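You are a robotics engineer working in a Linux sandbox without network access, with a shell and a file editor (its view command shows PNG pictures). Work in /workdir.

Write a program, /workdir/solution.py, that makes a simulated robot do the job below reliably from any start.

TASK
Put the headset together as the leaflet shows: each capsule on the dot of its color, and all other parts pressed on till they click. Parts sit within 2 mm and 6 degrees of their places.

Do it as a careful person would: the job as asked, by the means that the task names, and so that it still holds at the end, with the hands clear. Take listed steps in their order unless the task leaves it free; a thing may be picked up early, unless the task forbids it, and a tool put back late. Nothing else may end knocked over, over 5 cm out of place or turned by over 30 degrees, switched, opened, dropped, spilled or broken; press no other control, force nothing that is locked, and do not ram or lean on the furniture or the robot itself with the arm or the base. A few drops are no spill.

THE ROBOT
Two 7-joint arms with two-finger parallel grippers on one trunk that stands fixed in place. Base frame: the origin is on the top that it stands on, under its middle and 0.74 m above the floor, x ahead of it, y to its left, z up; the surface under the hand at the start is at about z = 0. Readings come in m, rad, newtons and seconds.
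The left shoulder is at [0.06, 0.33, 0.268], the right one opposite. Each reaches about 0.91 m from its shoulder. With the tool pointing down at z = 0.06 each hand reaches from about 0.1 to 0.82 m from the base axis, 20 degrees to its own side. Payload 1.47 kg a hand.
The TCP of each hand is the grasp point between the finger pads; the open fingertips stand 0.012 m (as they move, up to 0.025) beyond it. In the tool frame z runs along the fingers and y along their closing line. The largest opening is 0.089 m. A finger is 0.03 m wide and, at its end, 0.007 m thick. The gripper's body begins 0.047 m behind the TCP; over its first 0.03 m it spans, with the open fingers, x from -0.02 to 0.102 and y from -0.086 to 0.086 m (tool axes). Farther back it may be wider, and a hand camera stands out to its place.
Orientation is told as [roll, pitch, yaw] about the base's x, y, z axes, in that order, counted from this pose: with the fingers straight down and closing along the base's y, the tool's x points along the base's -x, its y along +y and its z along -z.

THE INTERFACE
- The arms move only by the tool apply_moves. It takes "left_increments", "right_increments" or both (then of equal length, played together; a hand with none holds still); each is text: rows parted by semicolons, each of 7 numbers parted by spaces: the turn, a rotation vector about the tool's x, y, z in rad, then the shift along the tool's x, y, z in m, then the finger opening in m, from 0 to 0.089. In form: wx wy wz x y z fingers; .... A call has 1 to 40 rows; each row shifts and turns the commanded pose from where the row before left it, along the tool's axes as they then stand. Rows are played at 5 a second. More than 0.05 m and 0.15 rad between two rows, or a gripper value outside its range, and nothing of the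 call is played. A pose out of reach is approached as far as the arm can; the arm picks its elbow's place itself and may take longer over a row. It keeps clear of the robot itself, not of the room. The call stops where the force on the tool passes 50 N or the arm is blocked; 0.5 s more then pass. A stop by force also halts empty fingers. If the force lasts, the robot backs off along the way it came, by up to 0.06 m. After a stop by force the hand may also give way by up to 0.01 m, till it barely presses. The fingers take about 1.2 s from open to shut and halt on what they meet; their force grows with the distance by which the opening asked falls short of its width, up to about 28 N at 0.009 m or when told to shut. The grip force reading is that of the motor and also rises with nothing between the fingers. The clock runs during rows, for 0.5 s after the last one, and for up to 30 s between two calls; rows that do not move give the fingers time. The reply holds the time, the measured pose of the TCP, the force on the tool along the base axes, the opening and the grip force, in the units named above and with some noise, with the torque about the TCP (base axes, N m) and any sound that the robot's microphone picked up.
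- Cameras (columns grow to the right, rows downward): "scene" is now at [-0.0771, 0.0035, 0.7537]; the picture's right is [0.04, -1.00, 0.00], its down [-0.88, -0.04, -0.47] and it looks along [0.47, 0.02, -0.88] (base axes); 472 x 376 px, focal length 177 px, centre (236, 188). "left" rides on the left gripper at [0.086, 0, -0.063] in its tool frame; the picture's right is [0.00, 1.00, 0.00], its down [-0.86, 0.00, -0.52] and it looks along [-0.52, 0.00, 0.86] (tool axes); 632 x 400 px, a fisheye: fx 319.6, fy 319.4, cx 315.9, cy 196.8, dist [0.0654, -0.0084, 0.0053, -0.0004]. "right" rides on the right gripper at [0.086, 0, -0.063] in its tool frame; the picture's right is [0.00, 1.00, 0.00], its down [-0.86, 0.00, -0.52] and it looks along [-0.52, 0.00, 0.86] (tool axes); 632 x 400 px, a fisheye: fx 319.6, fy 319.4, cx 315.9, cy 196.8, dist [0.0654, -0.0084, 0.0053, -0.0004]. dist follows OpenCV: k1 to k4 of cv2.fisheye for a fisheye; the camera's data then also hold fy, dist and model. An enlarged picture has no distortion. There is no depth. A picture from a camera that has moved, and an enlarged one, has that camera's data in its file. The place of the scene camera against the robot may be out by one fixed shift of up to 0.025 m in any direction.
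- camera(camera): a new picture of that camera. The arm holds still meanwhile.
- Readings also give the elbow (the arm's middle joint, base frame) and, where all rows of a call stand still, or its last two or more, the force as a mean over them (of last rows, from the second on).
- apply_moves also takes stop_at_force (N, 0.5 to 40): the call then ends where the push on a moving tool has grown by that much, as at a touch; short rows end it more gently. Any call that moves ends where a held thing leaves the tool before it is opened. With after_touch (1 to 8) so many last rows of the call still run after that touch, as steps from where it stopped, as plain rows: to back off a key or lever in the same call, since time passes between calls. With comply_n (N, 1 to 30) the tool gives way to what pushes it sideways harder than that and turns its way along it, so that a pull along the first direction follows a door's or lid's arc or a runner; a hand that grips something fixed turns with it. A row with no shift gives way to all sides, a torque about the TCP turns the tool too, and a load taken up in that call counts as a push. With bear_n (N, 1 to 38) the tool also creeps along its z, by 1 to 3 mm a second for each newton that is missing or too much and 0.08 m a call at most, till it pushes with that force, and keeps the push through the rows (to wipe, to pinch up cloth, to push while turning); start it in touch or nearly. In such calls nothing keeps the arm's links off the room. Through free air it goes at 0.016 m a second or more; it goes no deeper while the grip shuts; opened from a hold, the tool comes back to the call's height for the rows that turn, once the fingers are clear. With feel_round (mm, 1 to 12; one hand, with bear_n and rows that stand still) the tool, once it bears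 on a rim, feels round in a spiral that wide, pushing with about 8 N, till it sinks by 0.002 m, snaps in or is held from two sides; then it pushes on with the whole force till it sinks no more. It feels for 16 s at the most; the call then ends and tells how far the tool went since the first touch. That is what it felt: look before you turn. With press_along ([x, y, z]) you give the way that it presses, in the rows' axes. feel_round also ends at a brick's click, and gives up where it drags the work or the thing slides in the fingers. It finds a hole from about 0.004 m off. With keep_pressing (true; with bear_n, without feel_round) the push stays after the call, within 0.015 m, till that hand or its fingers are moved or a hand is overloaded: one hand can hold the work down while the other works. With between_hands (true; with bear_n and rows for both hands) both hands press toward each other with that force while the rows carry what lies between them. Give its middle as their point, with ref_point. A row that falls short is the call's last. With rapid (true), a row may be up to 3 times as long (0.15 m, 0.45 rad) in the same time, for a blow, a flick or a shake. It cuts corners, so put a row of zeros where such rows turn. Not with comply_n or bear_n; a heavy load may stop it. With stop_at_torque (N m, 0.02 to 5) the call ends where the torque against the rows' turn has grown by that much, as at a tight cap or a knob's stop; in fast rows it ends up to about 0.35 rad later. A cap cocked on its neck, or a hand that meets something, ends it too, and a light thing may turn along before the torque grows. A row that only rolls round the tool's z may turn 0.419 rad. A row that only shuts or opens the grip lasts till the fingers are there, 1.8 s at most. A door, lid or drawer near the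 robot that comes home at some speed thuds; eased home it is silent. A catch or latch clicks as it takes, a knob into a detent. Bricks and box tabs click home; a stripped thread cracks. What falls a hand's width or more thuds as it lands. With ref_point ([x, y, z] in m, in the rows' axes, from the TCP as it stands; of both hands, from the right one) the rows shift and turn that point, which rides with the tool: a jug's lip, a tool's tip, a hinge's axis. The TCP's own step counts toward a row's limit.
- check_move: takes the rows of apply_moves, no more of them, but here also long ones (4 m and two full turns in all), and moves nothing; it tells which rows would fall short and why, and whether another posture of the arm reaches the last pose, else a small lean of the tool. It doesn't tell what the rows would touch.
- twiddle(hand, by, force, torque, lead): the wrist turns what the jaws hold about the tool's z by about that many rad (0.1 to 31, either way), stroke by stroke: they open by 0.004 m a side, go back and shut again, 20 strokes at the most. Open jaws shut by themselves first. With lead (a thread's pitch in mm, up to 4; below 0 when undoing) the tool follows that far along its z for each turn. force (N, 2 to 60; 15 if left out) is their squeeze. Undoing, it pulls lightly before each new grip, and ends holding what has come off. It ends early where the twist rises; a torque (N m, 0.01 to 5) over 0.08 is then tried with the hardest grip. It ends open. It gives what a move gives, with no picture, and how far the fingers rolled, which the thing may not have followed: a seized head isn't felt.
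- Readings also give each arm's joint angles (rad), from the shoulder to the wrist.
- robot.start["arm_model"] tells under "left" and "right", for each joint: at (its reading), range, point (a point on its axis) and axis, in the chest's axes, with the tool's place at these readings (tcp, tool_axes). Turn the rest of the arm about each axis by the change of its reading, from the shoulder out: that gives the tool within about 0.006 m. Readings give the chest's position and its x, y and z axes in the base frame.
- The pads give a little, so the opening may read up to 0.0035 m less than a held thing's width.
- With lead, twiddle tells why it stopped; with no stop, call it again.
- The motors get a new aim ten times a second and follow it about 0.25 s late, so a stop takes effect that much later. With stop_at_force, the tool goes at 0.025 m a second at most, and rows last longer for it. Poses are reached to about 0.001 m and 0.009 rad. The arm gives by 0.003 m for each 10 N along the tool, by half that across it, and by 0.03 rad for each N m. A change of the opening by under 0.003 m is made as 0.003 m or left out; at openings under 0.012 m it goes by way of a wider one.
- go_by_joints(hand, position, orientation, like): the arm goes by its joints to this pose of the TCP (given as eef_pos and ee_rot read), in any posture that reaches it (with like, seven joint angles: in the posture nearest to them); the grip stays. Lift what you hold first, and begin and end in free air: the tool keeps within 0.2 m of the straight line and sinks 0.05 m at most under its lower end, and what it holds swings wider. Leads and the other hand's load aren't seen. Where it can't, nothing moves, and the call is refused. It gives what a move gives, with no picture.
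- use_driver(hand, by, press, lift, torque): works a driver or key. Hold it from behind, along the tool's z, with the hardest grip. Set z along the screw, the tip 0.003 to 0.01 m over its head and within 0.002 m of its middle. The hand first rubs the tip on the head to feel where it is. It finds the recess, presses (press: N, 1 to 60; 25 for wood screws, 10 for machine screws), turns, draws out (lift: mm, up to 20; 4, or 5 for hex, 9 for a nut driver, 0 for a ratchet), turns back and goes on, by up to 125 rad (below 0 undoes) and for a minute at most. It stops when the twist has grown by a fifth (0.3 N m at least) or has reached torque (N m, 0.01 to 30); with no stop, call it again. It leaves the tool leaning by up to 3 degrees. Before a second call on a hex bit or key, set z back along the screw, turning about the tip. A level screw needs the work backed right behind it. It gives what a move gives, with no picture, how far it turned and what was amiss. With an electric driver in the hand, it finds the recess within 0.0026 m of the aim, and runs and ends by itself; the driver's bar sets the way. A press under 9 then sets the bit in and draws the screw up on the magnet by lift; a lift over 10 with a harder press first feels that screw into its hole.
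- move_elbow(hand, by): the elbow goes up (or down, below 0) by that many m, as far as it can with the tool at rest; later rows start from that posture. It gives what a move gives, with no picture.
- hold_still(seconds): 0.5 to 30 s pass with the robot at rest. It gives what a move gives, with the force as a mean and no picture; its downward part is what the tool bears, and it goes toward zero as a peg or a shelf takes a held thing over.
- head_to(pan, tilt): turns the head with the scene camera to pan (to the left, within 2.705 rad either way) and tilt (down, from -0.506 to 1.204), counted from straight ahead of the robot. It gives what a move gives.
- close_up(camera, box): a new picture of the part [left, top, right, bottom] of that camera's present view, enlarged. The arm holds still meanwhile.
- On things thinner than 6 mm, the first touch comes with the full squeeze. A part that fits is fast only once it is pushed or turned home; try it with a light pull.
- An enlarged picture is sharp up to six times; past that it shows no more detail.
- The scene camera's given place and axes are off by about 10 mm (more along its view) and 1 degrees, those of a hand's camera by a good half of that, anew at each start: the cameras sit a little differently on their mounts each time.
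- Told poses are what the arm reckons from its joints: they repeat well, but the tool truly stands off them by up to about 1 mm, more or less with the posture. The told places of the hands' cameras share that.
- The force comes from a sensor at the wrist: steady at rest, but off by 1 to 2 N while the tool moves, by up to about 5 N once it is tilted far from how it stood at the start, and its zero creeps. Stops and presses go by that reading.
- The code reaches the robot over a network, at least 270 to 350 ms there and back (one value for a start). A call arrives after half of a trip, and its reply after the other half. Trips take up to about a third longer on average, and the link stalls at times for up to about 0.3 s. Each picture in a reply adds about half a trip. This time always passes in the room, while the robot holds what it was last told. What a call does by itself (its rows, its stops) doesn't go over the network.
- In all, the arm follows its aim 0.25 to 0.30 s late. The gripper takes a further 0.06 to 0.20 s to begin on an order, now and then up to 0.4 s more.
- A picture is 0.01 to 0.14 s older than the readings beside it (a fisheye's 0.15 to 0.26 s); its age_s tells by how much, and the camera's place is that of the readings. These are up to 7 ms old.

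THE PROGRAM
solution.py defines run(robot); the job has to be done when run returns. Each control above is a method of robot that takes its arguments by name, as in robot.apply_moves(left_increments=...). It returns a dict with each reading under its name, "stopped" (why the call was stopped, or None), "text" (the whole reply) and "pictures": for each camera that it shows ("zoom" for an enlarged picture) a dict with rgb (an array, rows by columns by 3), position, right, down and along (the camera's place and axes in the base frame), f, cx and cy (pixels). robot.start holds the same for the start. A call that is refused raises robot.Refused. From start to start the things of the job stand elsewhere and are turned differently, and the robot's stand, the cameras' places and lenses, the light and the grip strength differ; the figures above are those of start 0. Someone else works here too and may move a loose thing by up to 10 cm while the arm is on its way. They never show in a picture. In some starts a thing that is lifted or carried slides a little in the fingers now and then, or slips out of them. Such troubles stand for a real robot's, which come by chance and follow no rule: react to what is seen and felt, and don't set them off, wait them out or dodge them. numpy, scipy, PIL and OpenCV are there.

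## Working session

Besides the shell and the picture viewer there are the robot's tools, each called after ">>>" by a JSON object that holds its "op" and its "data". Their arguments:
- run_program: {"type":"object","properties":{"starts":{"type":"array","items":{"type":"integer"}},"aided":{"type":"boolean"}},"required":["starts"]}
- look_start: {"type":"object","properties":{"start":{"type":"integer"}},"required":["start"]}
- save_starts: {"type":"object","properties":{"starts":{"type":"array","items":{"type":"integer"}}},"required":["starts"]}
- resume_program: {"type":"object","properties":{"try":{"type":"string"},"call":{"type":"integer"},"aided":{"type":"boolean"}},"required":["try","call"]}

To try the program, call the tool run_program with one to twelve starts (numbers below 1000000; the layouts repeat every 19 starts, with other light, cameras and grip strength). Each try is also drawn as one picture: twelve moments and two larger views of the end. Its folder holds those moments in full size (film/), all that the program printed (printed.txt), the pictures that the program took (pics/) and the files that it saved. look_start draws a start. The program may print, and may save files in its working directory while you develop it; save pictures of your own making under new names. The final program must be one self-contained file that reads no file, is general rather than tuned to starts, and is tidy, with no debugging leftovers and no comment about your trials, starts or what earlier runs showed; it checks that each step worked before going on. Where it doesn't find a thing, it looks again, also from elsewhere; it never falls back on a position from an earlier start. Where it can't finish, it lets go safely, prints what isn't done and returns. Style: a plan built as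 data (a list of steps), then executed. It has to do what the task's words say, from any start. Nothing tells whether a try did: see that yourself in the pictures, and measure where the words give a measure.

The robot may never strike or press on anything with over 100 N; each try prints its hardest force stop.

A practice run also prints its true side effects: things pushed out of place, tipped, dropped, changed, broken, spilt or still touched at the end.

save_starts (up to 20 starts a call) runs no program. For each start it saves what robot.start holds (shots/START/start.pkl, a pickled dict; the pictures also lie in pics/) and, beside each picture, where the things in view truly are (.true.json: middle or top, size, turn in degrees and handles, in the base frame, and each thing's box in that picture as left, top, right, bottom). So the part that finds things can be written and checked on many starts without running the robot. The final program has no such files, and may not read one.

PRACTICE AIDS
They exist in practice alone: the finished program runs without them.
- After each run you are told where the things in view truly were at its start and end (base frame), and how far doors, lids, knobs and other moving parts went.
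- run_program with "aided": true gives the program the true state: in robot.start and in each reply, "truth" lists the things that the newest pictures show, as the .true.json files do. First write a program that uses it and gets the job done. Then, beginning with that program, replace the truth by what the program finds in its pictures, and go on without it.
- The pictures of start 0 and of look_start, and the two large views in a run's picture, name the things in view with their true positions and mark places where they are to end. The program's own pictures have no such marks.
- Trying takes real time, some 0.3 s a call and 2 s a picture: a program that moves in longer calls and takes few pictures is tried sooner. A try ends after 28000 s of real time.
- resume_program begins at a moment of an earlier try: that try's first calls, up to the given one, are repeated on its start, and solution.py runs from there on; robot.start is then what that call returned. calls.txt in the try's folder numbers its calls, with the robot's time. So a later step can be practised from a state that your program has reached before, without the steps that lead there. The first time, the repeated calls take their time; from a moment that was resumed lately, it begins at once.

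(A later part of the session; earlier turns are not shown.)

```bash
cd /workdir; cat src/s5_room.py src/s6_bench.py src/s7_survey.py
```

```text
# ----------------------------------------------------------------------------
# What stands in the way: the walls, the leaflet on its stand, and the robot's own columns
# ----------------------------------------------------------------------------

LEAFLET_SLOPE = math.radians(60)


def leaflet_shape():
    """The sheet's border and the lines between its panels, from the middle of its foot."""
    sheet, shape = Pose(R=turn([LEAFLET_SLOPE, 0, 0])), Shape()
    lines = [[(x, 0, 0), (x, 306 if abs(x) > 200 else 277, 0)] for x in (-210, -101, 0, 101, 210)]
    lines += [[(-210, y, 0), (210, y, 0)] for y in (9, 143, 277, 306)]
    for line in lines:
        shape.line(*sheet(line), sheet.R[:, 2], sheet.R[:, 2], gap=8)
    return shape


def find_leaflet(head_view, hand_views):
    shape = leaflet_shape()
    rough = Match(*((view, shape) for view in (head_view, *hand_views)), lever=200)
    fine = Match(*((view, shape) for view in hand_views), lever=200)
    fits = [fine.locate(pose, [16, 16, 0, 0, 0, 0.08], [10, 10, 0, 0, 0, 0.05], step=5, tries=1)
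            for pose in rough.search(Pose.level([470, 0, 0], -np.pi / 2),
                                     [340, 560, 0, 0, 0, 1.4], 16, keep=12)]
    return max(fits, key=lambda fit: fit.quality * math.sqrt(fit.count / 700)
               + 0.5 * rough.scores(fit.pose, np.zeros((1, 3)), 8)[1][0]).pose


def find_walls(view):
    """The lines (outward normal, distance) where the pale table meets strongly coloured walls."""
    low, high = view.image.min(2), view.image.max(2)
    painted = ((low < 0.3 * high) & (high > 30)).astype(np.uint8)
    pale = ((low > 0.4 * high) & (high > 60)).astype(np.uint8)
    distances, along = np.arange(200, 1200, 10.0), np.arange(-1200, 1200, 15.0)
    normals = radial(np.radians(np.arange(360)))
    support = []
    for normal in normals:
        cells = distances[:, None, None] * normal + along[:, None] * np.cross(UP, normal)
        pixels = view.project(cells).astype(np.float32)
        before, beyond = (cv2.remap(mask, pixels, None, cv2.INTER_NEAREST) for mask in (pale, painted))
        support.append(sum((before[4 - k:-4 - k or None] & beyond[4 + k:len(beyond) - 4 + k]).sum(1)
                           for k in (1, 2, 4)) * 5)
    lengths, at = np.max(support, axis=1), distances[4 + np.argmax(support, axis=1)]
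    first = np.argmax(lengths + np.roll(lengths, 90))
    return [(normals[i], at[i]) for i in (first, first - 90) if lengths[i] > 100]


class Room:
    def __init__(self, head_picture, hands, hand_views):
        head_view = View(head_picture, told_place(head_picture))
        self.leaflet = find_leaflet(head_view, hand_views)
        self.walls = find_walls(head_view)
        self.columns = [(0, 0, 52, 800), *((*hand.base[:2], radius, top) for hand in hands
                                           for radius, top in ((64, 12), (48, 200), (75, 330)))]
        self.feet = np.vstack([np.array(self.columns)[:, :2],
                               self.leaflet([(-210, 0, 0), (210, 0, 0)])[:, :2]])

    def wall_gap(self, points):
        gaps = [distance - 45 - points @ normal for normal, distance in self.walls]
        return np.min([np.full(points.shape[:-1], 1000.0), *gaps], axis=0)

    def leaflet_gap(self, points):
        x, y, z = np.moveaxis(self.leaflet.inverse()(points), -1, 0)
        in_front = z * math.cos(LEAFLET_SLOPE) - y * math.sin(LEAFLET_SLOPE)
        return np.max([abs(x) - 210, in_front, y - 195, z - 267], axis=0) - 6

    def column_gap(self, points):
        return post_gap(points, self.columns)

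    def sight_gap(self, points):
        return np.minimum(self.leaflet_gap(points), self.column_gap(points))

    def clearance(self, posts):
        """How far a thing's posts stand from all of it."""
        feet = posts[:, :3] * [1, 1, 0]
        return np.min(np.minimum(self.sight_gap(feet), self.wall_gap(feet) + 45) - posts[:, 2])

    def gaps(self, hand, pose, points):
        """The room that a hand's points and its arm leave to the leaflet, the walls and the robot."""
        wrist = pose(UP * 270)[:2]
        mast = segment_gap(np.zeros(2), hand.base[:2], wrist) - 70
        shoulder = np.linalg.norm(wrist - hand.base[:2] * [1, -1]) - 210
        return (self.leaflet_gap(points).min(),
                min(self.wall_gap(points).min(), self.wall_gap(hand.elbow(pose)) - 60),
                min(self.column_gap(points).min(), mast, shoulder))


# ----------------------------------------------------------------------------
# Finding a way for a hand
# ----------------------------------------------------------------------------

HOVER = 45.0
# `place` is the hand's pose in the thing's axes; `quality` is that of the fit that measured it.
Grip = namedtuple("Grip", "hold place lean quality", defaults=(0, 0))
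# With the thing at `pose` (spun, if it is round), the hand stands at pose * grip.place.
Way = namedtuple("Way", "cost hand grip pose")


def grips(holds, leans=(0,)):
    """The grips in these holds. A leaning finger grips with the lower corner of its end."""
    return [Grip(hold, Pose.leaning(hold.at + UP * 4.4 * math.sin(-lean), yaw, lean)
                 * Pose([8 * (lean < 0), 0, fingertips(hold.width)]), lean)
            for hold in holds for yaw in hold.yaws for lean in leans]


def cheapest(ways):
    return min([way.cost for way in ways], default=np.inf)


def shortfall(gap, wanted):
    return np.maximum(0, 1 - gap / wanted) ** 2


class Bench:
    """The hands, the room, and the things on the table."""

    def __init__(self, robot):
        self.hands = [Hand(robot, side) for side in ("left", "right")]
        self.things, self.frame, self.room, self.shunned = [], None, None, []

    def loose(self):
        """The things that lie on the table by themselves, as far as is known."""
        taken = [*self.frame.parts.values(), *(hand.load for hand in self.hands)]
        return [thing for thing in self.things if thing not in taken]

    def posts(self, *but):
        return np.vstack([np.zeros((0, 4)), *(thing.posts() for thing in self.loose()
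                                              if thing.found and thing not in but)])

    def shun(self, hand, pose):
        """Makes this pose of the hand, and those like it, a later choice from now on."""
        self.shunned.append((hand, pose))

    def cost(self, hand, pose, opening, posts):
        """How awkward and how tight it is for the hand to stand at a pose; infinite if it can't."""
        cost = hand.strain(pose)
        if cost == np.inf:
            return cost
        points = pose(hand_points(opening))
        posts = posts[(posts[:, 3] > points[:, 2].min() - 1.5)
                      & (np.linalg.norm(posts[:, :2] - pose.p[:2], axis=1) < 170)]
        things = post_gap(points[points[:, 2] < 60], posts).min(initial=100)
        leaflet, walls, robot = self.room.gaps(hand, pose, points)
        if things < 2 or leaflet < 0 or walls < 0 or robot < -30:
            return np.inf
        for failed_hand, failed in self.shunned:
            cost += 3 * (failed_hand is hand) * math.exp(
                -np.sum((failed.p - pose.p) ** 2) / 60 ** 2 - np.sum((failed.R - pose.R) ** 2))
        return cost + shortfall(np.array([things, leaflet, robot]), [12, 25, 40]) @ [3, 2, 2]

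    def ways(self, hand, grip, thing, pose, posts, slack=14):
        """The ways for a hand to have a thing at a pose in this grip."""
        poses = [pose * spin for spin in thing.spins]
        ways = [Way(self.cost(hand, pose * grip.place, grip.hold.width + slack, posts) - 3 * grip.lean,
                    hand, grip, pose) for pose in poses]
        return [way for way in ways if way.cost < np.inf]

    def paths(self, hand, goal):
        """Lists of poses that lead the hand through free air to the goal, from the best on."""
        start, posts = hand.pose, self.posts()
        body = hand_points(max(hand.opening, hand.asked))
        if hand.load:
            body = np.vstack([body, hand.grip.place.inverse()(hand.load.rim())])

        def gaps(poses):
            points = np.array([pose(body) for pose in poses])
            return np.c_[post_gap(points[:, body[:, 2] < 60], posts).min(1),
                         [self.room.gaps(hand, *pair) for pair in zip(poses, points)],
                         [hand.reach(pose) - 170 for pose in poses]]

        least = np.minimum(gaps([start, goal]).min(0) - 2, [4, 4, 0, -35, 0])
        rated, floor = [], max(start.p[2], goal.p[2])
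        for arc in hand.arcs(start, goal):
            options = []
            for height in (floor, *(height for height in (floor + 25, 200, 340) if height > floor)):
                goals = [*(pose.shifted(UP * (height - pose.p[2])) for pose in (start, *arc, goal)), goal]
                along = gaps(hand.route(goals, 25, 0.25))
                if (along >= least).all():
                    options.append((len(along) / 15 + shortfall(along, [14, 30, 20, 40, 50]).sum(), goals))
            rated += sorted(options, key=lambda option: option[0])[:1]
        return [goals for _, goals in sorted(rated, key=lambda option: option[0])]

    def make_room(self, hand, goals):
        """Has the other hand rest where it is well clear of this one's way."""
        other, = (each for each in self.hands if each is not hand)
        swept = np.array([np.linspace(hand.base, pose.p, 8)[2:, :2]
                          for pose in (hand.pose, *hand.route(goals, 80, 9))]).reshape(-1, 2)

        def gap(rest):
            return segment_gap(swept, (other.base + rest.p)[:2] / 2, rest.p[:2]).min()

        if gap(other.pose) > 290:
            return
        rests = [other.polar(bearing, radius, 330) for bearing in np.radians(np.arange(-120, 121, 15))
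                 for radius in (300, 400)]
        rests = [rest for rest in rests if self.cost(other, rest, WIDEST, self.posts()) < 0.5]
        rests.sort(key=lambda rest: 0.1 * np.linalg.norm(rest.p - other.pose.p) - min(gap(rest), 400))
        for rest in rests[:8]:
            if gap(rest) < gap(other.pose) + 20:
                return
            for path in self.paths(other, rest)[:3]:
                if other.can_follow(path):
                    other.move(*path)
                    return

    def travel(self, hand, goal, then=()):
        """Takes the hand to the goal, if it gets there and could go on from there; tells whether."""
        for path in self.paths(hand, goal)[:3]:
            self.make_room(hand, [*path, *then])
            if hand.can_follow([*path, *then]):
                hand.move(*path, stride=25 if hand.load else 40)
                return True
        return False

    def approach(self, ways, ahead=0):
        """Takes a hand to hover by the best of the ways that it can reach, and returns that way."""
        for way in sorted(ways, key=lambda way: way.cost + way.hand.detour(way.pose * way.grip.place) / 600)[:4]:
            goal = way.pose * way.grip.place
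            hover = goal.shifted(UP * HOVER + ahead * radial(goal.yaw))
            if self.travel(way.hand, hover, [goal]):
                return way
            self.shun(way.hand, goal)
        raise Setback("no hand gets there")

    def free_places(self, thing, near):
        """Poses at which the thing would lie free on the table, from the nearest on."""
        on_table = np.vstack([self.room.feet, *(each.posts()[:, :2] for each in self.things if each.found)])
        table = cv2.convexHull(on_table.astype(np.float32))[:, 0]
        others = self.posts(thing)
        if thing is not self.frame:
            others = np.vstack([others, Thing(BOOM, self.frame.pose * Pose([*PEG, 0])).posts()])
        moves = np.array(list(itertools.product(
            *[np.arange(-10, 11) * 40] * 2, np.arange(-5, 7) * np.pi / 6 if thing.kind.lever else [0])))
        for x, y, yaw in moves[np.argsort(np.linalg.norm(moves * [1, 1, thing.kind.lever], axis=1))]:
            pose = Pose.level([near.p[0] + x, near.p[1] + y, 0], near.yaw + yaw)
            posts = thing.posts(pose)
            if (footprint_gap(posts, others) > 22 and in_polygon(table, *posts[:, :2].T).all()
                    and self.room.clearance(posts) > 25):
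                yield pose


# ----------------------------------------------------------------------------
# Searching the table with the hands' cameras
# ----------------------------------------------------------------------------

class Survey:
    def __init__(self, bench):
        self.bench, room = bench, bench.room
        spots = np.array(list(itertools.product(np.arange(-200, 900, 30), np.arange(-900, 900, 30), [0.0])))
        self.spots = spots[(room.sight_gap(spots) > 0) & (room.wall_gap(spots) > -45)]
        self.stations = [(hand, pose) for hand in bench.hands for pose in itertools.starmap(
            hand.polar, itertools.product(np.radians(np.arange(-140, 141, 20)), (270, 390, 510), [300],
                                          (-1.6, -0.8, 0, 0.8, 1.6), (0.2, 0.54)))
                      if (pose.p[0] > 100 or abs(pose.p[1]) > abs(hand.base[1]))
                      and bench.cost(hand, pose, WIDEST, np.zeros((0, 4))) < 1]
        self.cover = np.array([self.shown(pose * hand.camera) for hand, pose in self.stations])
        self.visits = np.zeros(len(self.stations))

    def shown(self, camera):
        """How well a picture from this place shows each spot: 0 to 1."""
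        q = camera.inverse()(self.spots)
        off_axis = np.abs(q[:, :2] + [0, 0.1] * q[:, 2:]).max(1) / np.maximum(q[:, 2], 1)
        cover = np.clip((0.6 - off_axis) / 0.2, 0, 1) * np.clip((620 - np.linalg.norm(q, axis=1)) / 150, 0, 1)
        cover[cover > 0] *= in_sight(camera.p, self.spots[cover > 0], self.bench.room.sight_gap, 800)
        return cover

    def find_all(self):
        """Looks from place after place until nothing is missing, first where it was last."""
        unseen = np.ones(len(self.spots))
        for _ in range(16):
            missing = [thing for thing in self.bench.loose() if not thing.found]
            if not missing:
                return
            apart = np.array([np.linalg.norm(self.spots - thing.pose.p, axis=1) for thing in missing])
            interest = unseen * (np.exp(-(apart / 130) ** 2) + 0.1 * np.exp(-(apart / 450) ** 4)).sum(0)
            detour = np.array([hand.detour(pose) for hand, pose in self.stations])
            best = np.argmax(self.cover @ interest / (1 + detour / 2000) / (1 + self.visits))
            self.visits[best] += 1
            hand, pose = self.stations[best]
            hand.asked = WIDEST
            if self.bench.travel(hand, pose):
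                self.study(hand.look())
                unseen *= 1 - 0.93 * self.cover[best]
            else:
                self.visits[best] += 10
        raise Setback("not found: " + ", ".join(thing.kind.name for thing in missing))

    def study(self, view):
        """Checks the known things that a picture shows, and searches it for the missing ones."""
        frame = self.bench.frame
        view.blank(self.bench.room.sight_gap, 800)
        for thing in sorted(self.bench.loose(), key=lambda thing: (thing is not frame, not thing.found)):
            if thing.found and self.in_view(view, thing, thing.pose):
                self.adopt(view, thing, [thing.pose], 0.4)
            if not thing.found:
                step = 3 + thing.kind.lever / 20
                middle = Pose(view.on_table(view.size / 2))
                self.adopt(view, thing, thing.match(view).search(
                    middle, [300, 300, 0, 0, 0, np.pi * (thing.kind.lever > 0)], step, keep=6), 0.52)
            if thing.found:
                view.blank(lambda points, posts=thing.posts(): post_gap(points, posts), 40)

    def in_view(self, view, thing, pose):
        points = thinned(pose(thing.rim()), 40)
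        clear = (view.within(view.project(points)) & view.unblocked(points)
                 & in_sight(view.place.p, points, self.bench.room.sight_gap, 800))
        return clear.mean() > 0.7 and view.scale(pose.p) > 0.8

    def adopt(self, view, thing, guesses, least):
        """Takes the best fit near the guesses that is clear, has the colour and lies on free table."""
        others = self.bench.posts(thing)
        thing.found = False
        for fit in sorted((thing.measure(view, guess, 5) for guess in guesses), key=lambda fit: -fit.quality):
            doubts = sum(np.linalg.norm(fit.pose.p - spot) < 10 for spot in thing.mistaken)
            free = thing is self.bench.frame or footprint_gap(thing.posts(fit.pose), others) > -4
            if (fit.quality > least + 0.1 * doubts and free and self.in_view(view, thing, fit.pose)
                    and thing.has_its_colour(view, fit.pose)):
                thing.pose, thing.found = fit.pose, True
                break
        for other in self.bench.loose():
            if thing.found and other is not thing and footprint_gap(thing.posts(), other.posts()) < -4:
                other.found = False
```

```bash
cd /workdir; cat src/s8_work.py src/s9_plan.py; cat dev/debug.py; cat build.sh
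```

```text
# ----------------------------------------------------------------------------
# The work
# ----------------------------------------------------------------------------

EASY, AWKWARD = 3.0, 8.0


class Job:
    def __init__(self, robot, plan):
        self.robot, self.plan, self.done = robot, plan, set()
        self.bench, self.survey, self.frame = Bench(robot), None, None
        self.chance = np.random.default_rng(0)

    def left_to_do(self):
        return [step for step in self.plan if step not in self.done]

    def get_bearings(self, _):
        bench, views = self.bench, []
        for hand in bench.hands:
            hand.calibrate()
            views.append(View(straightened(hand.lens), hand.first_pose * hand.camera))
        bench.room = Room(self.robot.start["pictures"]["scene"], bench.hands, views)
        middle = Pose(np.mean([hand.first_pose.p for hand in bench.hands], axis=0) * [0.8, 0.8, 0])
        self.frame = bench.frame = Frame(middle)
        bench.things = [self.frame, *(Thing(step.kind, middle) for step in self.plan if step.kind)]
        self.survey = Survey(bench)

    def lay_out_frame(self, _):
        """Moves the frame only if a seat on it could not be worked at where it lies."""
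        if self.frame_cost(self.frame.pose) > AWKWARD:
            self.shift(self.frame, self.frame_cost)

    def mount(self, step):
        if step not in self.frame.parts:
            self.place(self.fetch(step), step)
        self.press(step)

    def withdraw(self, _):
        for hand in self.bench.hands:
            if hand.pose.p[2] < 200:
                hand.asked = WIDEST
                rest = hand.polar(hand.bearing(hand.pose.p), 360, 280)
                if not self.bench.travel(hand, rest):
                    hand.rise(80)

    def take_stock(self):
        """Gets both hands empty and off the table, and finds whatever is missing."""
        for hand in self.bench.hands:
            if hand.pose.p[2] < 68:
                if not hand.load and hand.opening - hand.asked > 1:
                    hand.set_fingers(hand.opening + 8)
                hand.rise(90 - hand.pose.p[2])
            if hand.load:
                self.put_down(hand, hand.load_pose if self.frame.found else hand.load.pose)
        if self.survey:
            self.survey.find_all()

    def let_go(self):
        """Lowers whatever is held till it rests, and lifts the hands away."""
        for hand in self.bench.hands:
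            if hand.load:
                hand.sink(hand.grip.place.p[2] - 2, 4, stride=3)
                self.release(hand)
            hand.rise(max(0, 150 - hand.pose.p[2]))

    # Choosing how

    def seat_costs(self, step, part, frame_pose, posts):
        """What it costs to seat the part, for each hand and grip."""
        seat = frame_pose * self.frame.seat(step)
        if self.bench.room.clearance(part.posts(seat)) < 4:
            return []
        return [Way(cheapest(self.bench.ways(hand, grip, part, seat, posts, slack=6)), hand, grip, seat)
                for hand in self.bench.hands for grip in grips(part.kind.holds[:1])]

    def frame_cost(self, pose):
        """What the most awkward of the remaining parts would cost with the frame at this pose."""
        cost = 0
        for step in self.left_to_do():
            if step.kind and cost < np.inf:
                cost = max(cost, cheapest(self.seat_costs(step, Thing(step.kind, pose), pose, np.zeros((0, 4)))))
        return cost

    def fetch(self, step):
        """Gets a hand to hold a part for the step, in a grip in which it can seat it."""
        bench, frame = self.bench, self.frame
        seat = frame.pose * frame.seat(step)
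        part = min((thing for thing in bench.loose() if thing.kind is step.kind),
                   key=lambda thing: np.linalg.norm(thing.pose.p - seat.p))
        if cheapest(self.seat_costs(step, part, frame.pose, frame.posts())) > AWKWARD + 2:
            self.shift(frame, self.frame_cost)
        for other in bench.loose():
            gap = footprint_gap(part.posts(frame.pose * frame.seat(step)), other.posts())
            if other not in (frame, part) and (gap < 6 or gap < 20 and cheapest(
                    self.seat_costs(step, part, frame.pose, bench.posts(part))) > AWKWARD + 2):
                self.shift(other, lambda pose: 0)
        seatings = self.seat_costs(step, part, frame.pose, bench.posts(part))

        def picks(pose):
            return [way._replace(cost=way.cost + seating.cost - cheapest(seatings))
                    for seating in seatings if seating.cost < np.inf
                    for way in bench.ways(seating.hand, seating.grip, part, pose, bench.posts(part))]

        if cheapest(picks(part.pose)) > AWKWARD:
            self.shift(part, lambda pose: cheapest(picks(pose)))
        return self.pick(part, picks(part.pose))

    def shift(self, thing, cost_there):
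        """Moves a thing to a free place nearby from where the work is easy."""
        bench, posts, plans = self.bench, self.bench.posts(thing), []
        picks = sorted((bench.ways(hand, grip, thing, thing.pose, posts) for hand in bench.hands
                        for grip in grips(thing.kind.holds[1:], (0, -0.26, -0.52))), key=cheapest)
        places = ((pose, cost_there(pose)) for pose in bench.free_places(thing, thing.pose))
        for pose, cost in itertools.islice(((pose, cost) for pose, cost in places if cost < EASY), 30):
            for ways in filter(None, picks[:5]):
                put = cheapest(bench.ways(ways[0].hand, ways[0].grip, thing, pose, posts))
                plans.append((cheapest(ways) + put + cost + np.linalg.norm(pose.p - thing.pose.p) / 150, ways, pose))
        cost, ways, pose = min(plans, key=lambda plan: plan[0], default=(np.inf, None, None))
        if cost == np.inf:
            raise Setback(f"there is no way to shift the {thing.kind.name}")
        self.put_down(self.pick(thing, ways), pose)

    # Handling

    def pick(self, thing, ways):
        """Looks at the thing from close by, grips it, measures how it is held, and lifts it."""
        _, hand, grip, pose = self.bench.approach(ways)
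        hold, name = grip.hold, thing.kind.name
        hand.set_fingers(hold.width + 14)
        fit = thing.measure(hand.look(), pose, 12, hold.at)
        if fit.quality < 0.45:
            thing.found = False
            thing.mistaken.append(pose.p)
            self.bench.shun(hand, pose * grip.place)
            raise Setback(f"the {name} is not where it was")
        thing.pose, goal = fit.pose, fit.pose * grip.place
        if self.bench.cost(hand, goal, hold.width + 14, self.bench.posts(thing)) == np.inf:
            raise Setback(f"the {name} needs another grip")
        hand.move(goal.shifted(UP * 32))
        if hand.sink(goal.p[2], 5, stride=4):
            self.bench.shun(hand, goal)
            raise Setback(f"the fingers met something by the {name}")
        hand.set_fingers(hold.squeeze)
        hand.set_fingers(hold.squeeze)
        fit = thing.measure(hand.look(), thing.pose, 4, hold.at)
        if fit.quality < 0.35 or abs(hand.opening - hold.width) > 7:
            hand.set_fingers(hold.width + 14)
            self.bench.shun(hand, goal)
            raise Setback(f"the grip on the {name} is not right")
        hand.load, hand.grip = thing, grip._replace(place=fit.pose.inverse() * hand.pose, quality=fit.quality)
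        hand.rise(HOVER)
        return hand

    def release(self, hand):
        hand.load = None
        hand.set_fingers(hand.grip.hold.width + 6)
        hand.rise(HOVER)

    def put_down(self, hand, near):
        bench, thing = self.bench, hand.load
        way = bench.approach([
            way._replace(cost=way.cost + np.linalg.norm(pose.p - near.p) / 20 + abs(wrap(pose.yaw - near.yaw)) * 4)
            for pose in itertools.islice(bench.free_places(thing, near), 30)
            for way in bench.ways(hand, hand.grip, thing, pose, bench.posts(), slack=6)])
        goal = way.pose * hand.grip.place
        hand.sink(goal.p[2] - 1, 4, stride=2.5)
        if hand.load_pose.p[2] > 12:
            bench.shun(hand, goal)
            raise Setback(f"something lies where the {thing.kind.name} was to go")
        thing.pose = way.pose
        self.release(hand)

    def held_pose(self, hand, view):
        """Where the picture shows the held part, which may droop a little about the pads."""
        part, pivot = hand.load, Pose(hand.load.kind.mounting.pivot)
        match = Match((view, part.shape.around(pivot.p, 200)), axes=turn(UP * hand.pose.yaw))
        guess, long = hand.load_pose * pivot, part.kind.lever > 0
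        fit = match.locate(guess, [0, 0, 0, 0, 0.2 * long, 0], [2, 2, 0, 0, 0.05 * long, 0.03 * long], 0.6, 1)
        if (np.linalg.norm(fit.pose.p - guess.p) > 1.3 or fit.pose.tilt > 0.15
                or fit.quality < 0.6 * hand.grip.quality):
            raise Setback(f"the {part.kind.name} has slid in the fingers")
        return fit.pose * pivot.inverse()

    def inspect(self, hand, view, seat):
        """Measures where the frame lies, and checks the part that was last put on this seat."""
        frame = self.frame
        fit = frame.measure(view, frame.pose, 12, frame.seats[seat])
        if fit.quality < 0.4:
            frame.found = False
            self.bench.shun(hand, hand.pose)
            raise Setback("the frame is not where it was")
        frame.pose = fit.pose
        for step, part in [item for item in frame.parts.items() if item[0].seat == seat][-1:]:
            if not part.clicked:
                self.check_part(hand, view, step, part)

    def check_part(self, hand, view, step, part):
        """A part counts as lost once two looks in a row have not shown it on its seat."""
        seat = self.frame.pose * self.frame.seat(step)
        view.blockers.append((FRAME.shape, self.frame.pose))
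        fit = part.measure(view, seat.shifted(UP * bool(step.kind.mounting.forces)), 4, radius=32)
        view.blockers.pop()
        doubted, part.doubted = part.doubted, fit.quality < 0.35 or math.hypot(*(fit.pose.p - seat.p)[:2]) > 2.5
        if part.doubted and doubted:
            part.pose, part.found, part.doubted = Pose.level(seat.p * [1, 1, 0]), False, False
            self.frame.note(step, None)
            self.done.discard(step)
            raise Setback(f"the {part.kind.name} is not on the {step.seat}")
        if part.doubted:
            self.bench.shun(hand, hand.pose)
            raise Setback(f"the {part.kind.name} does not show clearly on the {step.seat}")

    def place(self, hand, step):
        """Lowers the held part onto its seat, and lets go if it went down as far as it should."""
        bench, frame, part, mounting = self.bench, self.frame, hand.load, step.kind.mounting
        for _ in range(3):
            seat = frame.pose * frame.seat(step)
            way = bench.approach(bench.ways(hand, hand.grip, part, seat, bench.posts(), slack=6), ahead=30)
            view = hand.look()
            held = self.held_pose(hand, view)
            view.blockers.append((part.shape, held))
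            self.inspect(hand, view, step.seat)
            local = frame.measure(view, frame.pose, 1, frame.seats[step.seat], part.own_posts[0, 2] + 6).pose
            target = local * frame.seat(step) * seat.inverse() * way.pose
            goal = target * Pose.level([*held.p[:2], hand.load_pose.p[2]], held.yaw).inverse() * hand.pose
            if self.lower(hand, Pose.level(goal.p, goal.yaw), target):
                frame.note(step, part)
                self.release(hand)
                return
            hand.rise(HOVER)
        bench.shun(hand, goal)
        raise Setback(f"the {part.kind.name} does not go onto the {step.seat}")

    def lower(self, hand, goal, target):
        """Tells whether the part goes down onto its seat; a hard one hops about on the rim to find it.

        The arm moves in whole millimetres, so each hop also leans the hand a little.
        """
        mounting, hold = hand.load.kind.mounting, hand.grip.hold
        hand.line_up(goal.shifted(UP * mounting.lead))
        for spread in np.linspace(0, 0.6, 14):
            hand.sink(goal.p[2] + 0.8 * bool(mounting.forces), 4)
            if hold.width - hold.squeeze < 5:
                return self.seen_height(hand) - target.p[2] < mounting.play
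            if hand.pose.p[2] - goal.p[2] < mounting.play:
                return True
            above = hand.pose.shifted(UP * 3)
            dither = self.chance.normal(0, [spread, spread, 0, 0.007, 0.007, 0])
            aim = target.nudged(dither) * target.inverse() * goal
            hand.move(above, aim.shifted(UP * (above.p[2] - aim.p[2])))
        return False

    def seen_height(self, hand):
        """How high the held part is; a soft one gives no touch, but rides up in its light grip."""
        pose, = hand.load.match(hand.look()).search(hand.load_pose.shifted(UP * 7), [1, 1, 9, 0, 0, 0], 0.5)
        return pose.p[2]

    def press(self, step):
        """Checks the part on its seat and, if it is one that clicks, presses until it does."""
        bench, frame, part, mounting = self.bench, self.frame, self.frame.parts[step], step.kind.mounting
        seat = frame.pose * frame.seat(step)
        _, hand, grip, pose = bench.approach(
            [way for hand in bench.hands for grip in grips([mounting.press])
             for way in bench.ways(hand, grip, part, seat, bench.posts(), slack=0)], ahead=30)
        hand.set_fingers(mounting.press.squeeze)
        self.inspect(hand, hand.look(), step.seat)
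        if not mounting.forces:
            return
        goal, clicks = frame.pose * frame.seat(step) * seat.inverse() * pose * grip.place, hand.clicks
        hand.move(goal.shifted(UP * 20), goal, stride=10)
        for force in mounting.forces:
            hand.sink(goal.p[2] - 10 - 0.5 * force, force)
            if hand.clicks > clicks:
                part.clicked = True
                frame.note(step, part)
                break
        hand.rise(HOVER)
        if not part.clicked:
            bench.shun(hand, goal)
            raise Setback(f"the {part.kind.name} has not clicked")


# ----------------------------------------------------------------------------
# The plan, in the leaflet's order
# ----------------------------------------------------------------------------

class Step:
    def __init__(self, action, kind=None, seat=None):
        self.action, self.kind, self.seat = action, kind, seat

    def __str__(self):
        return f"{self.kind.name} onto the {self.seat}" if self.kind else self.action.__name__.replace("_", " ")


PLAN = [
    Step(Job.get_bearings),
    Step(Job.lay_out_frame),
    Step(Job.mount, BLUE_CAPSULE, "blue dot"),
    Step(Job.mount, RED_CAPSULE, "red dot"),
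    Step(Job.mount, GRILLE, "blue dot"),
    Step(Job.mount, GRILLE, "red dot"),
    Step(Job.mount, CUSHION, "blue dot"),
    Step(Job.mount, CUSHION, "red dot"),
    Step(Job.mount, BOOM, "peg"),
    Step(Job.mount, FOAM, "pin"),
    Step(Job.withdraw),
]
TRIES_PER_STEP = 6


def run(robot):
    job, tries = Job(robot, PLAN), dict.fromkeys(PLAN, 0)
    while job.left_to_do() and tries[job.left_to_do()[0]] < TRIES_PER_STEP:
        step = job.left_to_do()[0]
        tries[step] += 1
        try:
            job.take_stock()
            step.action(job, step)
            job.done.add(step)
            print("done:", step)
        except (Setback, robot.Refused) as setback:
            print(f"setback at {step}: {setback}")
    if job.left_to_do():
        print("not done:", "; ".join(map(str, job.left_to_do())))
        with contextlib.suppress(Setback, robot.Refused):
            job.let_go()


# ---- development only ----
import time as _time, json as _json
np.set_printoptions(precision=1, suppress=True)
_log = open("log.txt", "w"); _n = itertools.count(); _state = {"clock": 0, "calls": 0, "view": -1}
_print = print
def print(*a):
    _log.write(f"[{_state['clock']:.0f}s c{_state['calls']}] " + " ".join(map(str, a)) + "\n"); _log.flush()
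    if a and not str(a[0]).startswith((" ", "done")): _print(f"[c{_state['calls']}]", *a)
def _P(p): return f"{p.p} y{p.yaw:.2f}" + (f" t{p.tilt:.2f}" if p.tilt > 0.01 else "")
def _wrap(cls, name, before=None, after=None):
    f = getattr(cls, name)
    def g(*a, **k):
        if before: before(*a, **k)
        r = f(*a, **k)
        if after: after(r, *a, **k)
        return r
    g.__name__ = name
    setattr(cls, name, g)
_views = {}
def _pic(r, hand, box=0):
    _state["view"] += 1; r.number = _state["view"]
    _views[r.number] = dict(place=[r.place.p.tolist(), r.place.R.tolist()], hand=[hand.pose.p.tolist(), hand.pose.R.tolist()], opening=hand.opening, side=hand.side, fits=[])
    print(f"   picture {r.number} {hand.side} {_P(hand.pose)} open {hand.opening:.1f}")
_wrap(Hand, "look", after=_pic)
def _note(view, name, fit, extra=""):
    if hasattr(view, "number"):
        _views[view.number]["fits"].append([name, fit.pose.p.tolist(), fit.pose.R.tolist(), fit.quality])
        _json.dump(_views, open("views.json", "w"))
def _meas(r, t, view, guess, reach, at=(0, 0), radius=250):
    if reach != 5:
        _note(view, t.kind.name, r)
        print(f"    fit {t.kind.name} r{reach}/{radius} q{r.quality:.2f}/{r.count} {_P(r.pose)} moved {np.linalg.norm(r.pose([*at[:2], 0]) - guess([*at[:2], 0])):.1f}")
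_measure = Thing.measure
_wrap(Thing, "measure", after=_meas)
def _ref(r, m, pose, freedom, *a):
    if len(m.sights) == 1 and freedom[0] == 2:
        _note(m.sights[0][0], "load", r._replace(pose=r.pose)); print(f"    load q{r.quality:.2f}/{r.count} shift {(r.pose.p - pose.p) @ m.axes} tilt {r.pose.tilt:.2f}")
_wrap(Match, "refine", after=_ref)
_wrap(Job, "seen_height", after=lambda r, j, h: print(f"   height {r:.1f} (by hand {h.load_pose.p[2]:.1f})"))
_wrap(Hand, "sink", after=lambda r, h, z, force, **k: print(f"   sink {force} N -> {r} at {h.pose.p[2] - z:.1f} {h.pose.p} clicks {h.clicks} F{h.reading('ft_force')}"))
_wrap(Hand, "line_up", after=lambda r, h, goal: print(f"   lined up {h.pose.p - goal.p}"))
_wrap(Hand, "can_follow", after=lambda r, h, goals: r or print(f"   cannot follow {h.side}", _P(goals[-1]), len(goals), _state.get("check", "")[:200]))
_wrap(Hand, "calibrate", after=lambda r, h: print(f"   camera {h.side} {h.camera.p}"))
_wrap(Bench, "approach", after=lambda r, *a, **k: print(f"  approach {r.hand.side} cost {r.cost:.1f} {_P(r.pose * r.grip.place)} twist {r.hand.twist(r.pose * r.grip.place):.1f}"))
_wrap(Bench, "paths", after=lambda r, b, h, goal: r or print(f"   no path {h.side} {_P(h.pose)} -> {_P(goal)}"))
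_wrap(Job, "shift", before=lambda j, t, c: print(f"shift {t.kind.name} from {_P(t.pose)}"))
_wrap(Job, "pick", before=lambda j, t, w: print(f" pick {t.kind.name} {_P(t.pose)}"))
_wrap(Job, "place", before=lambda j, h, s: print(f" place {s}"))
_wrap(Job, "press", before=lambda j, s: print(f" press {s}"))
_wrap(Job, "put_down", before=lambda j, h, n: print(f" put down {h.load.kind.name} near {_P(n)}"))
def _adopt(r, s, view, t, guesses, least):
    if t.found:
        f = _measure(t, view, t.pose, 1); _note(view, t.kind.name, f); print(f"    {'kept' if least < .5 else 'found'} {t.kind.name} q{f.quality:.2f} {_P(t.pose)}")
    elif least < .5: print(f"    lost {t.kind.name}")
_wrap(Survey, "adopt", after=_adopt)
_wrap(Survey, "study", after=lambda r, s, v: print("  missing:", [t.kind.name for t in s.bench.loose() if not t.found]))
class _Robot:
    def __init__(s, r): s.r, s.start, s.Refused = r, r.start, r.Refused
    def __getattr__(s, name):
        def call(**k):
            _state["calls"] += 1
            reply = getattr(s.r, name)(**k)
            _state["clock"] = reply.get("clock", _state["clock"])
            if name == "check_move": _state["check"] = reply["text"]
            if name == "apply_moves" and (reply.get("heard") or reply["stopped"] and "stop_at_force" not in k or "left" in str(reply["stopped"])):
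                print("    !", str(reply["stopped"]).split("; the comm")[0][15:], "| heard", reply.get("heard"))
            return reply
        return call
_run = run
def run(robot):
    t = _time.time(); _run(_Robot(robot)); print(f"end: {_state['clock']:.0f} s, {_state['view'] + 1} pictures, real {_time.time() - t:.0f} s, cpu {_time.process_time():.0f}")
#!/bin/bash
cd /workdir
if [ "$1" = final ]; then cat src/s*.py > solution.py; else cat src/s*.py dev/debug.py $@ > solution.py; fi
python3 -m pyflakes solution.py 2>/dev/null; python3 -c "import ast;ast.parse(open('solution.py').read())"; wc -l solution.py
```

```bash
cd /workdir/runs; grep -n "!" 030_start20/log.txt | grep -v snap | head; grep -n -B12 -A14 "shift foam" 030_start20/log.txt | cut -c1-220 | head -70
```

```text
119:[273s c128]     ! 7 (left hand): the force on the tool changed by as much as was asked | heard None
174:[391s c189]     ! 7 (left hand): the force on the tool changed by as much as was asked | heard None
200:[438s c214]     ! 5 (left hand): the force on the tool changed by as much as was asked | heard None
202:[441s c216]     ! 5 (left hand): the force on the tool changed by as much as was asked | heard None
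204:[444s c218]     ! 4 (left hand): the force on the tool changed by as much as was asked | heard None
206:[448s c220]     ! 4 (left hand): the force on the tool changed by as much as was asked | heard None
208:[451s c222]     ! 5 (left hand): the force on the tool changed by as much as was asked | heard None
222:[496s c238]     ! 2 (right hand): the force on the tool passed its limit at 60 N (the readings are from after the stop) | heard None
207-[448s c220]    sink 4 N -> True at 5.6 [251.6 153.5  36.2] clicks 2 F[-0.4  0.3  0.3]
208-[451s c222]     ! 5 (left hand): the force on the tool changed by as much as was asked | heard None
209-[451s c222]    sink 4 N -> True at 4.8 [250.4 152.6  35.4] clicks 2 F[-0.3  0.5  0. ]
210-[455s c224]    sink 4 N -> False at 0.8 [250.8 152.9  31.4] clicks 2 F[-0.1  0.   1.2]
211-[458s c226]  press boom onto the peg
212-[472s c230]   approach right cost 1.2 [251.1 161.4  44.2] y-1.62 twist 0.3
213-[474s c232]    picture 37 right [248.8 130.9  88.7] y-1.62 open 0.0
214-[474s c232]     fit frame r12/250 q0.70/150 [336.2 192.4  -0. ] y-0.04 moved 0.6
215-[474s c232]     fit boom r4/32 q0.55/143 [251.3 168.4   3.8] y-0.04 moved 0.6
216-[482s c234]     ! 13 (right hand): the force on the tool changed by as much as was asked | heard snap
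217-[482s c234]    sink 24 N -> True at 18.4 [252.1 165.5  40.6] clicks 3 F[ 0.   0.6 -0.5]
218-[484s c235] done: boom onto the peg
219:[484s c235] shift foam from [ 40.9 228.8  -0. ] y0.00
220-[484s c235]  pick foam [ 40.9 228.8  -0. ] y0.00
221-[484s c235]    no path left [-90.3 588.5 330.4] y-1.04 -> [ 37.  224.8  75.1] y0.79 t0.52
222-[496s c238]     ! 2 (right hand): the force on the tool passed its limit at 60 N (the readings are from after the stop) | heard None
223-[496s c238] setback at foam onto the pin: the right hand fell short (stopped in row 2 (right hand): the force on the tool passed its limit at 60 N (the readings are from after the stop); the commanded pose is now the
224:[496s c238] shift foam from [ 40.9 228.8  -0. ] y0.00
225-[496s c238]  pick foam [ 40.9 228.8  -0. ] y0.00
226-[508s c240]   approach left cost 4.3 [ 43.8 223.9  30.1] y2.09 t0.52 twist 0.7
227-[510s c242]    picture 38 left [ 44.2 224.3  74.5] y2.10 t0.52 open 35.1
228-[510s c242]     fit foam r12/250 q0.72/98 [ 37.7 229.1  -0. ] y2.09 moved 3.2
229-[515s c244]    sink 5 N -> False at 0.4 [ 40.6 222.9  30.5] clicks 2 F[-0.4  0.3 -0.2]
230-[517s c247]    picture 39 left [ 40.6 223.2  30.5] y2.09 t0.52 open 19.2
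231-[517s c247]     fit foam r4/250 q0.41/72 [ 37.3 229.4  -0. ] y2.09 moved 0.5
232-[520s c248]  put down foam near [160.9 108.8   0. ] y0.00
233-[524s c250]   approach left cost 1.6 [164.2 102.6  30.5] y2.09 t0.52 twist 0.1
234-[529s c251]    sink 4 N -> False at 0.6 [164.1 103.   30.1] clicks 2 F[-0.4  0.   0.4]
235-[532s c253]  pick foam [160.9 108.8   0. ] y2.09
236-[536s c255]   approach left cost 0.0 [160.9 108.8  29.3] y2.09 twist 0.1
237-[537s c257]    picture 40 left [161.2 108.5  74.3] y2.09 open 35.1
238-[537s c257]     fit foam r12/250 q0.74/98 [161.3 107.8  -0. ] y2.09 moved 1.1
```

```bash
cd /workdir/runs; grep -n -B8 -A24 "shift boom" 030_start181/log.txt | cut -c1-220 | head -90; head -5 030_start181/calls.txt | cut -c1-300; ls 030_start181
```

```text
224-[464s c221]  press cushion onto the red dot
225-[467s c223]   approach right cost 0.1 [162.6   3.2  64.3] y-2.64 twist -0.8
226-[468s c225]    picture 43 right [136.3 -10.7 108.9] y-2.64 open 36.5
227-[468s c225]     fit frame r12/250 q0.58/93 [210.9  14.8   0. ] y-2.90 moved 0.6
228-[468s c225]     fit cushion r4/32 q0.65/164 [162.7   2.8  20. ] y-2.90 moved 0.3
229-[475s c227]     ! 11 (right hand): the force on the tool changed by as much as was asked | heard snap
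230-[475s c227]    sink 24 N -> True at 19.2 [164.    4.9  61.5] clicks 3 F[ 0.3 -1.2  6.2]
231-[477s c228] done: cushion onto the red dot
232:[477s c228] shift boom from [-12.3 178.2  -0. ] y1.11
233-[477s c228]  pick boom [-12.3 178.2  -0. ] y1.11
234-[482s c230]   approach right cost 3.8 [ -7.3 175.7  30.2] y2.68 t0.52 twist -2.2
235-[483s c232]    picture 44 right [ -6.1 175.8  75. ] y2.68 t0.52 open 29.3
236-[483s c232]     fit boom r12/250 q0.58/394 [-16.2 181.3   0. ] y1.11 moved 4.9
237-[489s c234]    sink 5 N -> False at 1.1 [-11.1 178.7  31.3] clicks 3 F[-0.4 -0.2  2.1]
238-[491s c237]    picture 45 right [ -9.9 179.8  31.1] y2.68 t0.52 open 16.0
239-[491s c237]     fit boom r4/250 q0.49/200 [-15.9 183.4   0. ] y1.11 moved 2.0
240-[494s c238]  put down boom near [147.7  98.2   0. ] y2.15
241-[498s c240]   approach right cost 1.7 [153.7 101.7  31.1] y-2.55 t0.52 twist -0.8
242-[503s c241]    sink 4 N -> False at 0.8 [153.1 101.1  30.9] clicks 3 F[ 0.2 -0.2  1.9]
243-[506s c243]  pick boom [147.7  98.2   0. ] y2.15
244-[510s c245]   approach right cost 0.2 [161.8 107.6  27.4] y-2.56 twist -0.8
245-[511s c247]    picture 46 right [161.6 107.8  72.5] y-2.56 open 29.3
246-[511s c247]     fit boom r12/250 q0.65/442 [148.3  98.    0. ] y2.15 moved 0.7
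247-[516s c249]    sink 5 N -> False at -0.3 [162.1 107.3  27.1] clicks 3 F[ 0.   0.2 -0.1]
248-[519s c252]    picture 47 right [162.3 107.2  27.2] y-2.56 open 16.0
249-[519s c252]     fit boom r4/250 q0.52/381 [148.7  98.5  -0. ] y2.15 moved 0.7
250-[522s c253]  place boom onto the peg
251-[526s c255]   approach right cost 1.9 [282.   77.3  30. ] y-1.32 twist 0.7
252-[526s c256]    picture 48 right [288.8  48.2  75.6] y-1.32 open 16.0
253-[526s c256]     load q0.64/381 shift [ 0.1 -0.   0. ] tilt 0.01
254-[526s c256]     fit frame r12/250 q0.47/407 [213.   16.9   0. ] y-2.90 moved 2.9
255-[526s c256]     fit frame r1/15.5 q0.62/173 [213.  17.   0.] y-2.90 moved 0.1
256-[532s c258]     ! 3 (right hand): the force on the tool passed its limit at 60 N (the readings are from after the stop) | heard None
1 1.6 s apply_moves
2 2.6 s apply_moves
3 2.9 s close_up
4 5.6 s apply_moves
5 6.6 s apply_moves
calls.txt
film
film.png
log.txt
pics
printed.txt
solution.py
views.json
```

```bash
cd /workdir/runs; sed -n 256,330p 030_start181/log.txt | cut -c1-330; sed -n 236,262p 030_start181/calls.txt; ls 030_start181/film
```

```text
[532s c258]     ! 3 (right hand): the force on the tool passed its limit at 60 N (the readings are from after the stop) | heard None
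[532s c258] setback at boom onto the peg: the right hand fell short (stopped in row 3 (right hand): the force on the tool passed its limit at 60 N (the readings are from after the stop); the commanded pose is now the measured one)
[534s c259]  put down boom near [291.9  68.6  62. ] y-2.90 t0.02
[537s c261]   approach right cost 4.3 [328.2 124.2  27.2] y-1.33 twist 0.8
[542s c262]    sink 4 N -> False at 1.4 [328.2 124.7  27.6] clicks 3 F[-0.1  0.1  1.5]
[545s c264]  pick boom [331.9 108.6   0. ] y-2.90
[548s c266]   approach right cost 0.2 [327.8 125.1  27.4] y-1.33 twist 0.8
[550s c268]    picture 49 right [328.1 125.1  72.6] y-1.33 open 30.0
[550s c268]     fit boom r12/250 q0.64/446 [331.8 107.7   0. ] y-2.90 moved 0.9
[554s c270]    sink 5 N -> False at 0.6 [327.7 123.9  28. ] clicks 3 F[ 0.   0.4 -0.3]
[557s c273]    picture 50 right [327.7 123.8  27.9] y-1.32 open 16.0
[557s c273]     fit boom r4/250 q0.59/382 [331.5 108.    0. ] y-2.90 moved 0.5
[560s c274]  place boom onto the peg
[563s c276]   approach right cost 1.8 [284.5  79.   30.7] y-1.33 twist 0.7
[563s c277]    picture 51 right [292.2  50.1  76.1] y-1.32 open 16.0
[563s c277]     load q0.63/382 shift [-0.1  0.1  0. ] tilt 0.00
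[563s c277]     fit frame r12/250 q0.43/445 [214.4  32.6   0. ] y-2.91 moved 15.3
[563s c277]     fit frame r1/15.5 q0.57/173 [214.4  32.7   0. ] y-2.91 moved 0.1
[569s c279]     ! 4 (right hand): the force on the tool passed its limit at 62 N (the readings are from after the stop) | heard None
[569s c279] setback at boom onto the peg: the right hand fell short (stopped in row 4 (right hand): the force on the tool passed its limit at 62 N (the readings are from after the stop); the commanded pose is now the measured one)
[571s c280]  put down boom near [293.5  84.7  61.8] y-2.91 t0.02
[574s c282]   approach right cost 4.3 [330.  140.6  27.9] y-1.34 twist 0.8
[579s c283]    sink 4 N -> False at 1.2 [330.4 141.2  28.1] clicks 3 F[0.3 0.8 1.3]
[582s c285]  pick boom [333.5 124.7   0. ] y-2.91
[585s c287]   approach right cost 0.2 [329.6 141.2  27.4] y-1.34 twist 0.8
[587s c289]    picture 52 right [330.3 141.2  72.2] y-1.34 open 29.3
[587s c289]     fit boom r12/250 q0.65/446 [333.9 124.4   0. ] y-2.90 moved 0.4
[592s c291]    sink 5 N -> False at -0.3 [329.5 141.6  27.1] clicks 3 F[ 0.1  0.3 -0.2]
[594s c294]    picture 53 right [329.4 141.5  27.2] y-1.34 open 16.0
[594s c294]     fit boom r4/250 q0.59/382 [333.3 124.9   0. ] y-2.90 moved 0.8
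[597s c295]  place boom onto the peg
[601s c297]   approach right cost 1.5 [286.1  95.   30. ] y-1.34 twist 0.7
[601s c298]    picture 54 right [293.6  65.2  74.5] y-1.34 open 16.0
[601s c298]     load q0.61/381 shift [-0.  0.  0.] tilt 0.01
[601s c298]     fit frame r12/250 q0.28/428 [219.9  50.6   0. ] y-2.93 moved 17.8
[601s c298] setback at boom onto the peg: the frame is not where it was
[601s c298]  put down boom near [333.9 124.4   0. ] y-2.90
[606s c300]   approach right cost 0.4 [330.  141.   27.2] y-1.34 twist 0.8
[610s c301]    sink 4 N -> False at 1.1 [330.  141.2  27.3] clicks 3 F[-0.2  0.4  0.1]
[618s c306]    picture 55 right [253.9   8.6 299.4] y-1.30 t0.54 open 88.9
[618s c306]     found frame q0.72 [216.7  51.6   0. ] y-2.89
[618s c306]     kept boom q0.70 [334.3 122.9   0. ] y-2.91
[618s c306]   missing: []
[618s c306]  pick boom [334.3 122.9   0. ] y-2.91
[635s c310]   approach left cost 0.1 [330.5 139.5  27.4] y1.80 twist -0.7
[636s c312]    picture 56 left [329.6 139.4  72.4] y1.80 open 30.0
[636s c312]     fit boom r12/250 q0.60/235 [333.3 123.4  -0. ] y-2.92 moved 1.1
[641s c314]    sink 5 N -> False at -0.1 [329.8 139.7  27.3] clicks 1 F[-0.1  0.  -0.1]
[644s c317]    picture 57 left [329.6 139.5  27. ] y1.79 open 16.0
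[644s c317]     fit boom r4/250 q0.55/181 [333.3 123.1  -0. ] y-2.91 moved 0.3
[646s c318]  place boom onto the peg
[649s c320]   approach left cost 1.5 [287.  115.3  29.8] y1.82 twist -0.6
[649s c321]    picture 58 left [279.6 144.8  74.1] y1.81 open 16.0
[649s c321]     load q0.64/177 shift [-0. -0. -0.] tilt 0.01
[649s c321]     fit frame r12/250 q0.54/216 [216.4  52.6  -0. ] y-2.87 moved 2.4
[649s c321]     fit frame r1/15.5 q0.67/152 [216.2  52.   -0. ] y-2.87 moved 0.6
[654s c322]    lined up [-0.2  0.2  0.4]
[656s c323]    sink 4 N -> False at 0.5 [285.5 116.8  31.1] clicks 1 F[0.  0.2 0.5]
[659s c325]  press boom onto the peg
[662s c327]   approach left cost 1.3 [288.  108.9  44.2] y1.84 twist -0.5
[663s c329]    picture 59 left [279.9 138.3  89.6] y1.84 open 0.0
[663s c329]     fit frame r12/250 q0.64/153 [216.2  52.8  -0. ] y-2.87 moved 0.5
[663s c329]     fit boom r4/32 q0.63/142 [289.3 101.9   3.8] y-2.87 moved 0.6
[670s c331]     ! 10 (left hand): the force on the tool changed by as much as was asked | heard None
[670s c331]    sink 24 N -> True at 19.2 [289.6 108.7  41.4] clicks 1 F[-0.2 -0.6  2.2]
[673s c332]     ! 11 (left hand): the force on the tool changed by as much as was asked | heard snap
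[673s c332]    sink 32 N -> True at 22.1 [288.8 109.2  40.3] clicks 2 F[-1.1  0.2  3.3]
[675s c333] done: boom onto the peg
[675s c333] shift foam from [ 144.6 -230.3   -0. ] y0.00
[675s c333]  pick foam [ 144.6 -230.3   -0. ] y0.00
[684s c335]   approach right cost 2.1 [ 143.8 -231.2   29.6] y-2.36 t0.26 twist -0.1
[686s c337]    picture 60 right [ 143.4 -231.8   75.1] y-2.36 t0.26 open 35.3
[686s c337]     fit foam r12/250 q0.83/98 [ 145.  -228.8   -0. ] y-2.36 moved 1.5
[689s c339]    sink 5 N -> False at 27.6 [ 143.8 -229.6   57.2] clicks 3 F[ 0.   0.6 -0.7]
[692s c342]    picture 61 right [ 143.9 -229.6   57.2] y-2.36 t0.26 open 19.4
236 491.4 s apply_moves
237 491.6 s close_up
238 494.1 s apply_moves
239 495.0 s check_move
240 498.3 s apply_moves
241 502.9 s apply_moves
242 504.4 s apply_moves
243 506.4 s apply_moves
244 507.3 s check_move
245 509.7 s apply_moves
246 511.0 s apply_moves
247 511.3 s close_up
248 513.4 s apply_moves
249 516.1 s apply_moves
250 517.8 s apply_moves
251 518.8 s apply_moves
252 519.1 s close_up
253 521.6 s apply_moves
254 522.5 s check_move
255 526.2 s apply_moves
256 526.6 s close_up
257 530.7 s apply_moves
258 532.0 s apply_moves
259 533.9 s apply_moves
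260 535.0 s check_move
261 537.2 s apply_moves
262 541.9 s apply_moves
00_0s.png
01_40s.png
02_93s.png
03_116s.png
04_175s.png
05_221s.png
06_312s.png
07_388s.png
08_537s.png
09_670s.png
10_877s.png
11_958s.png
```

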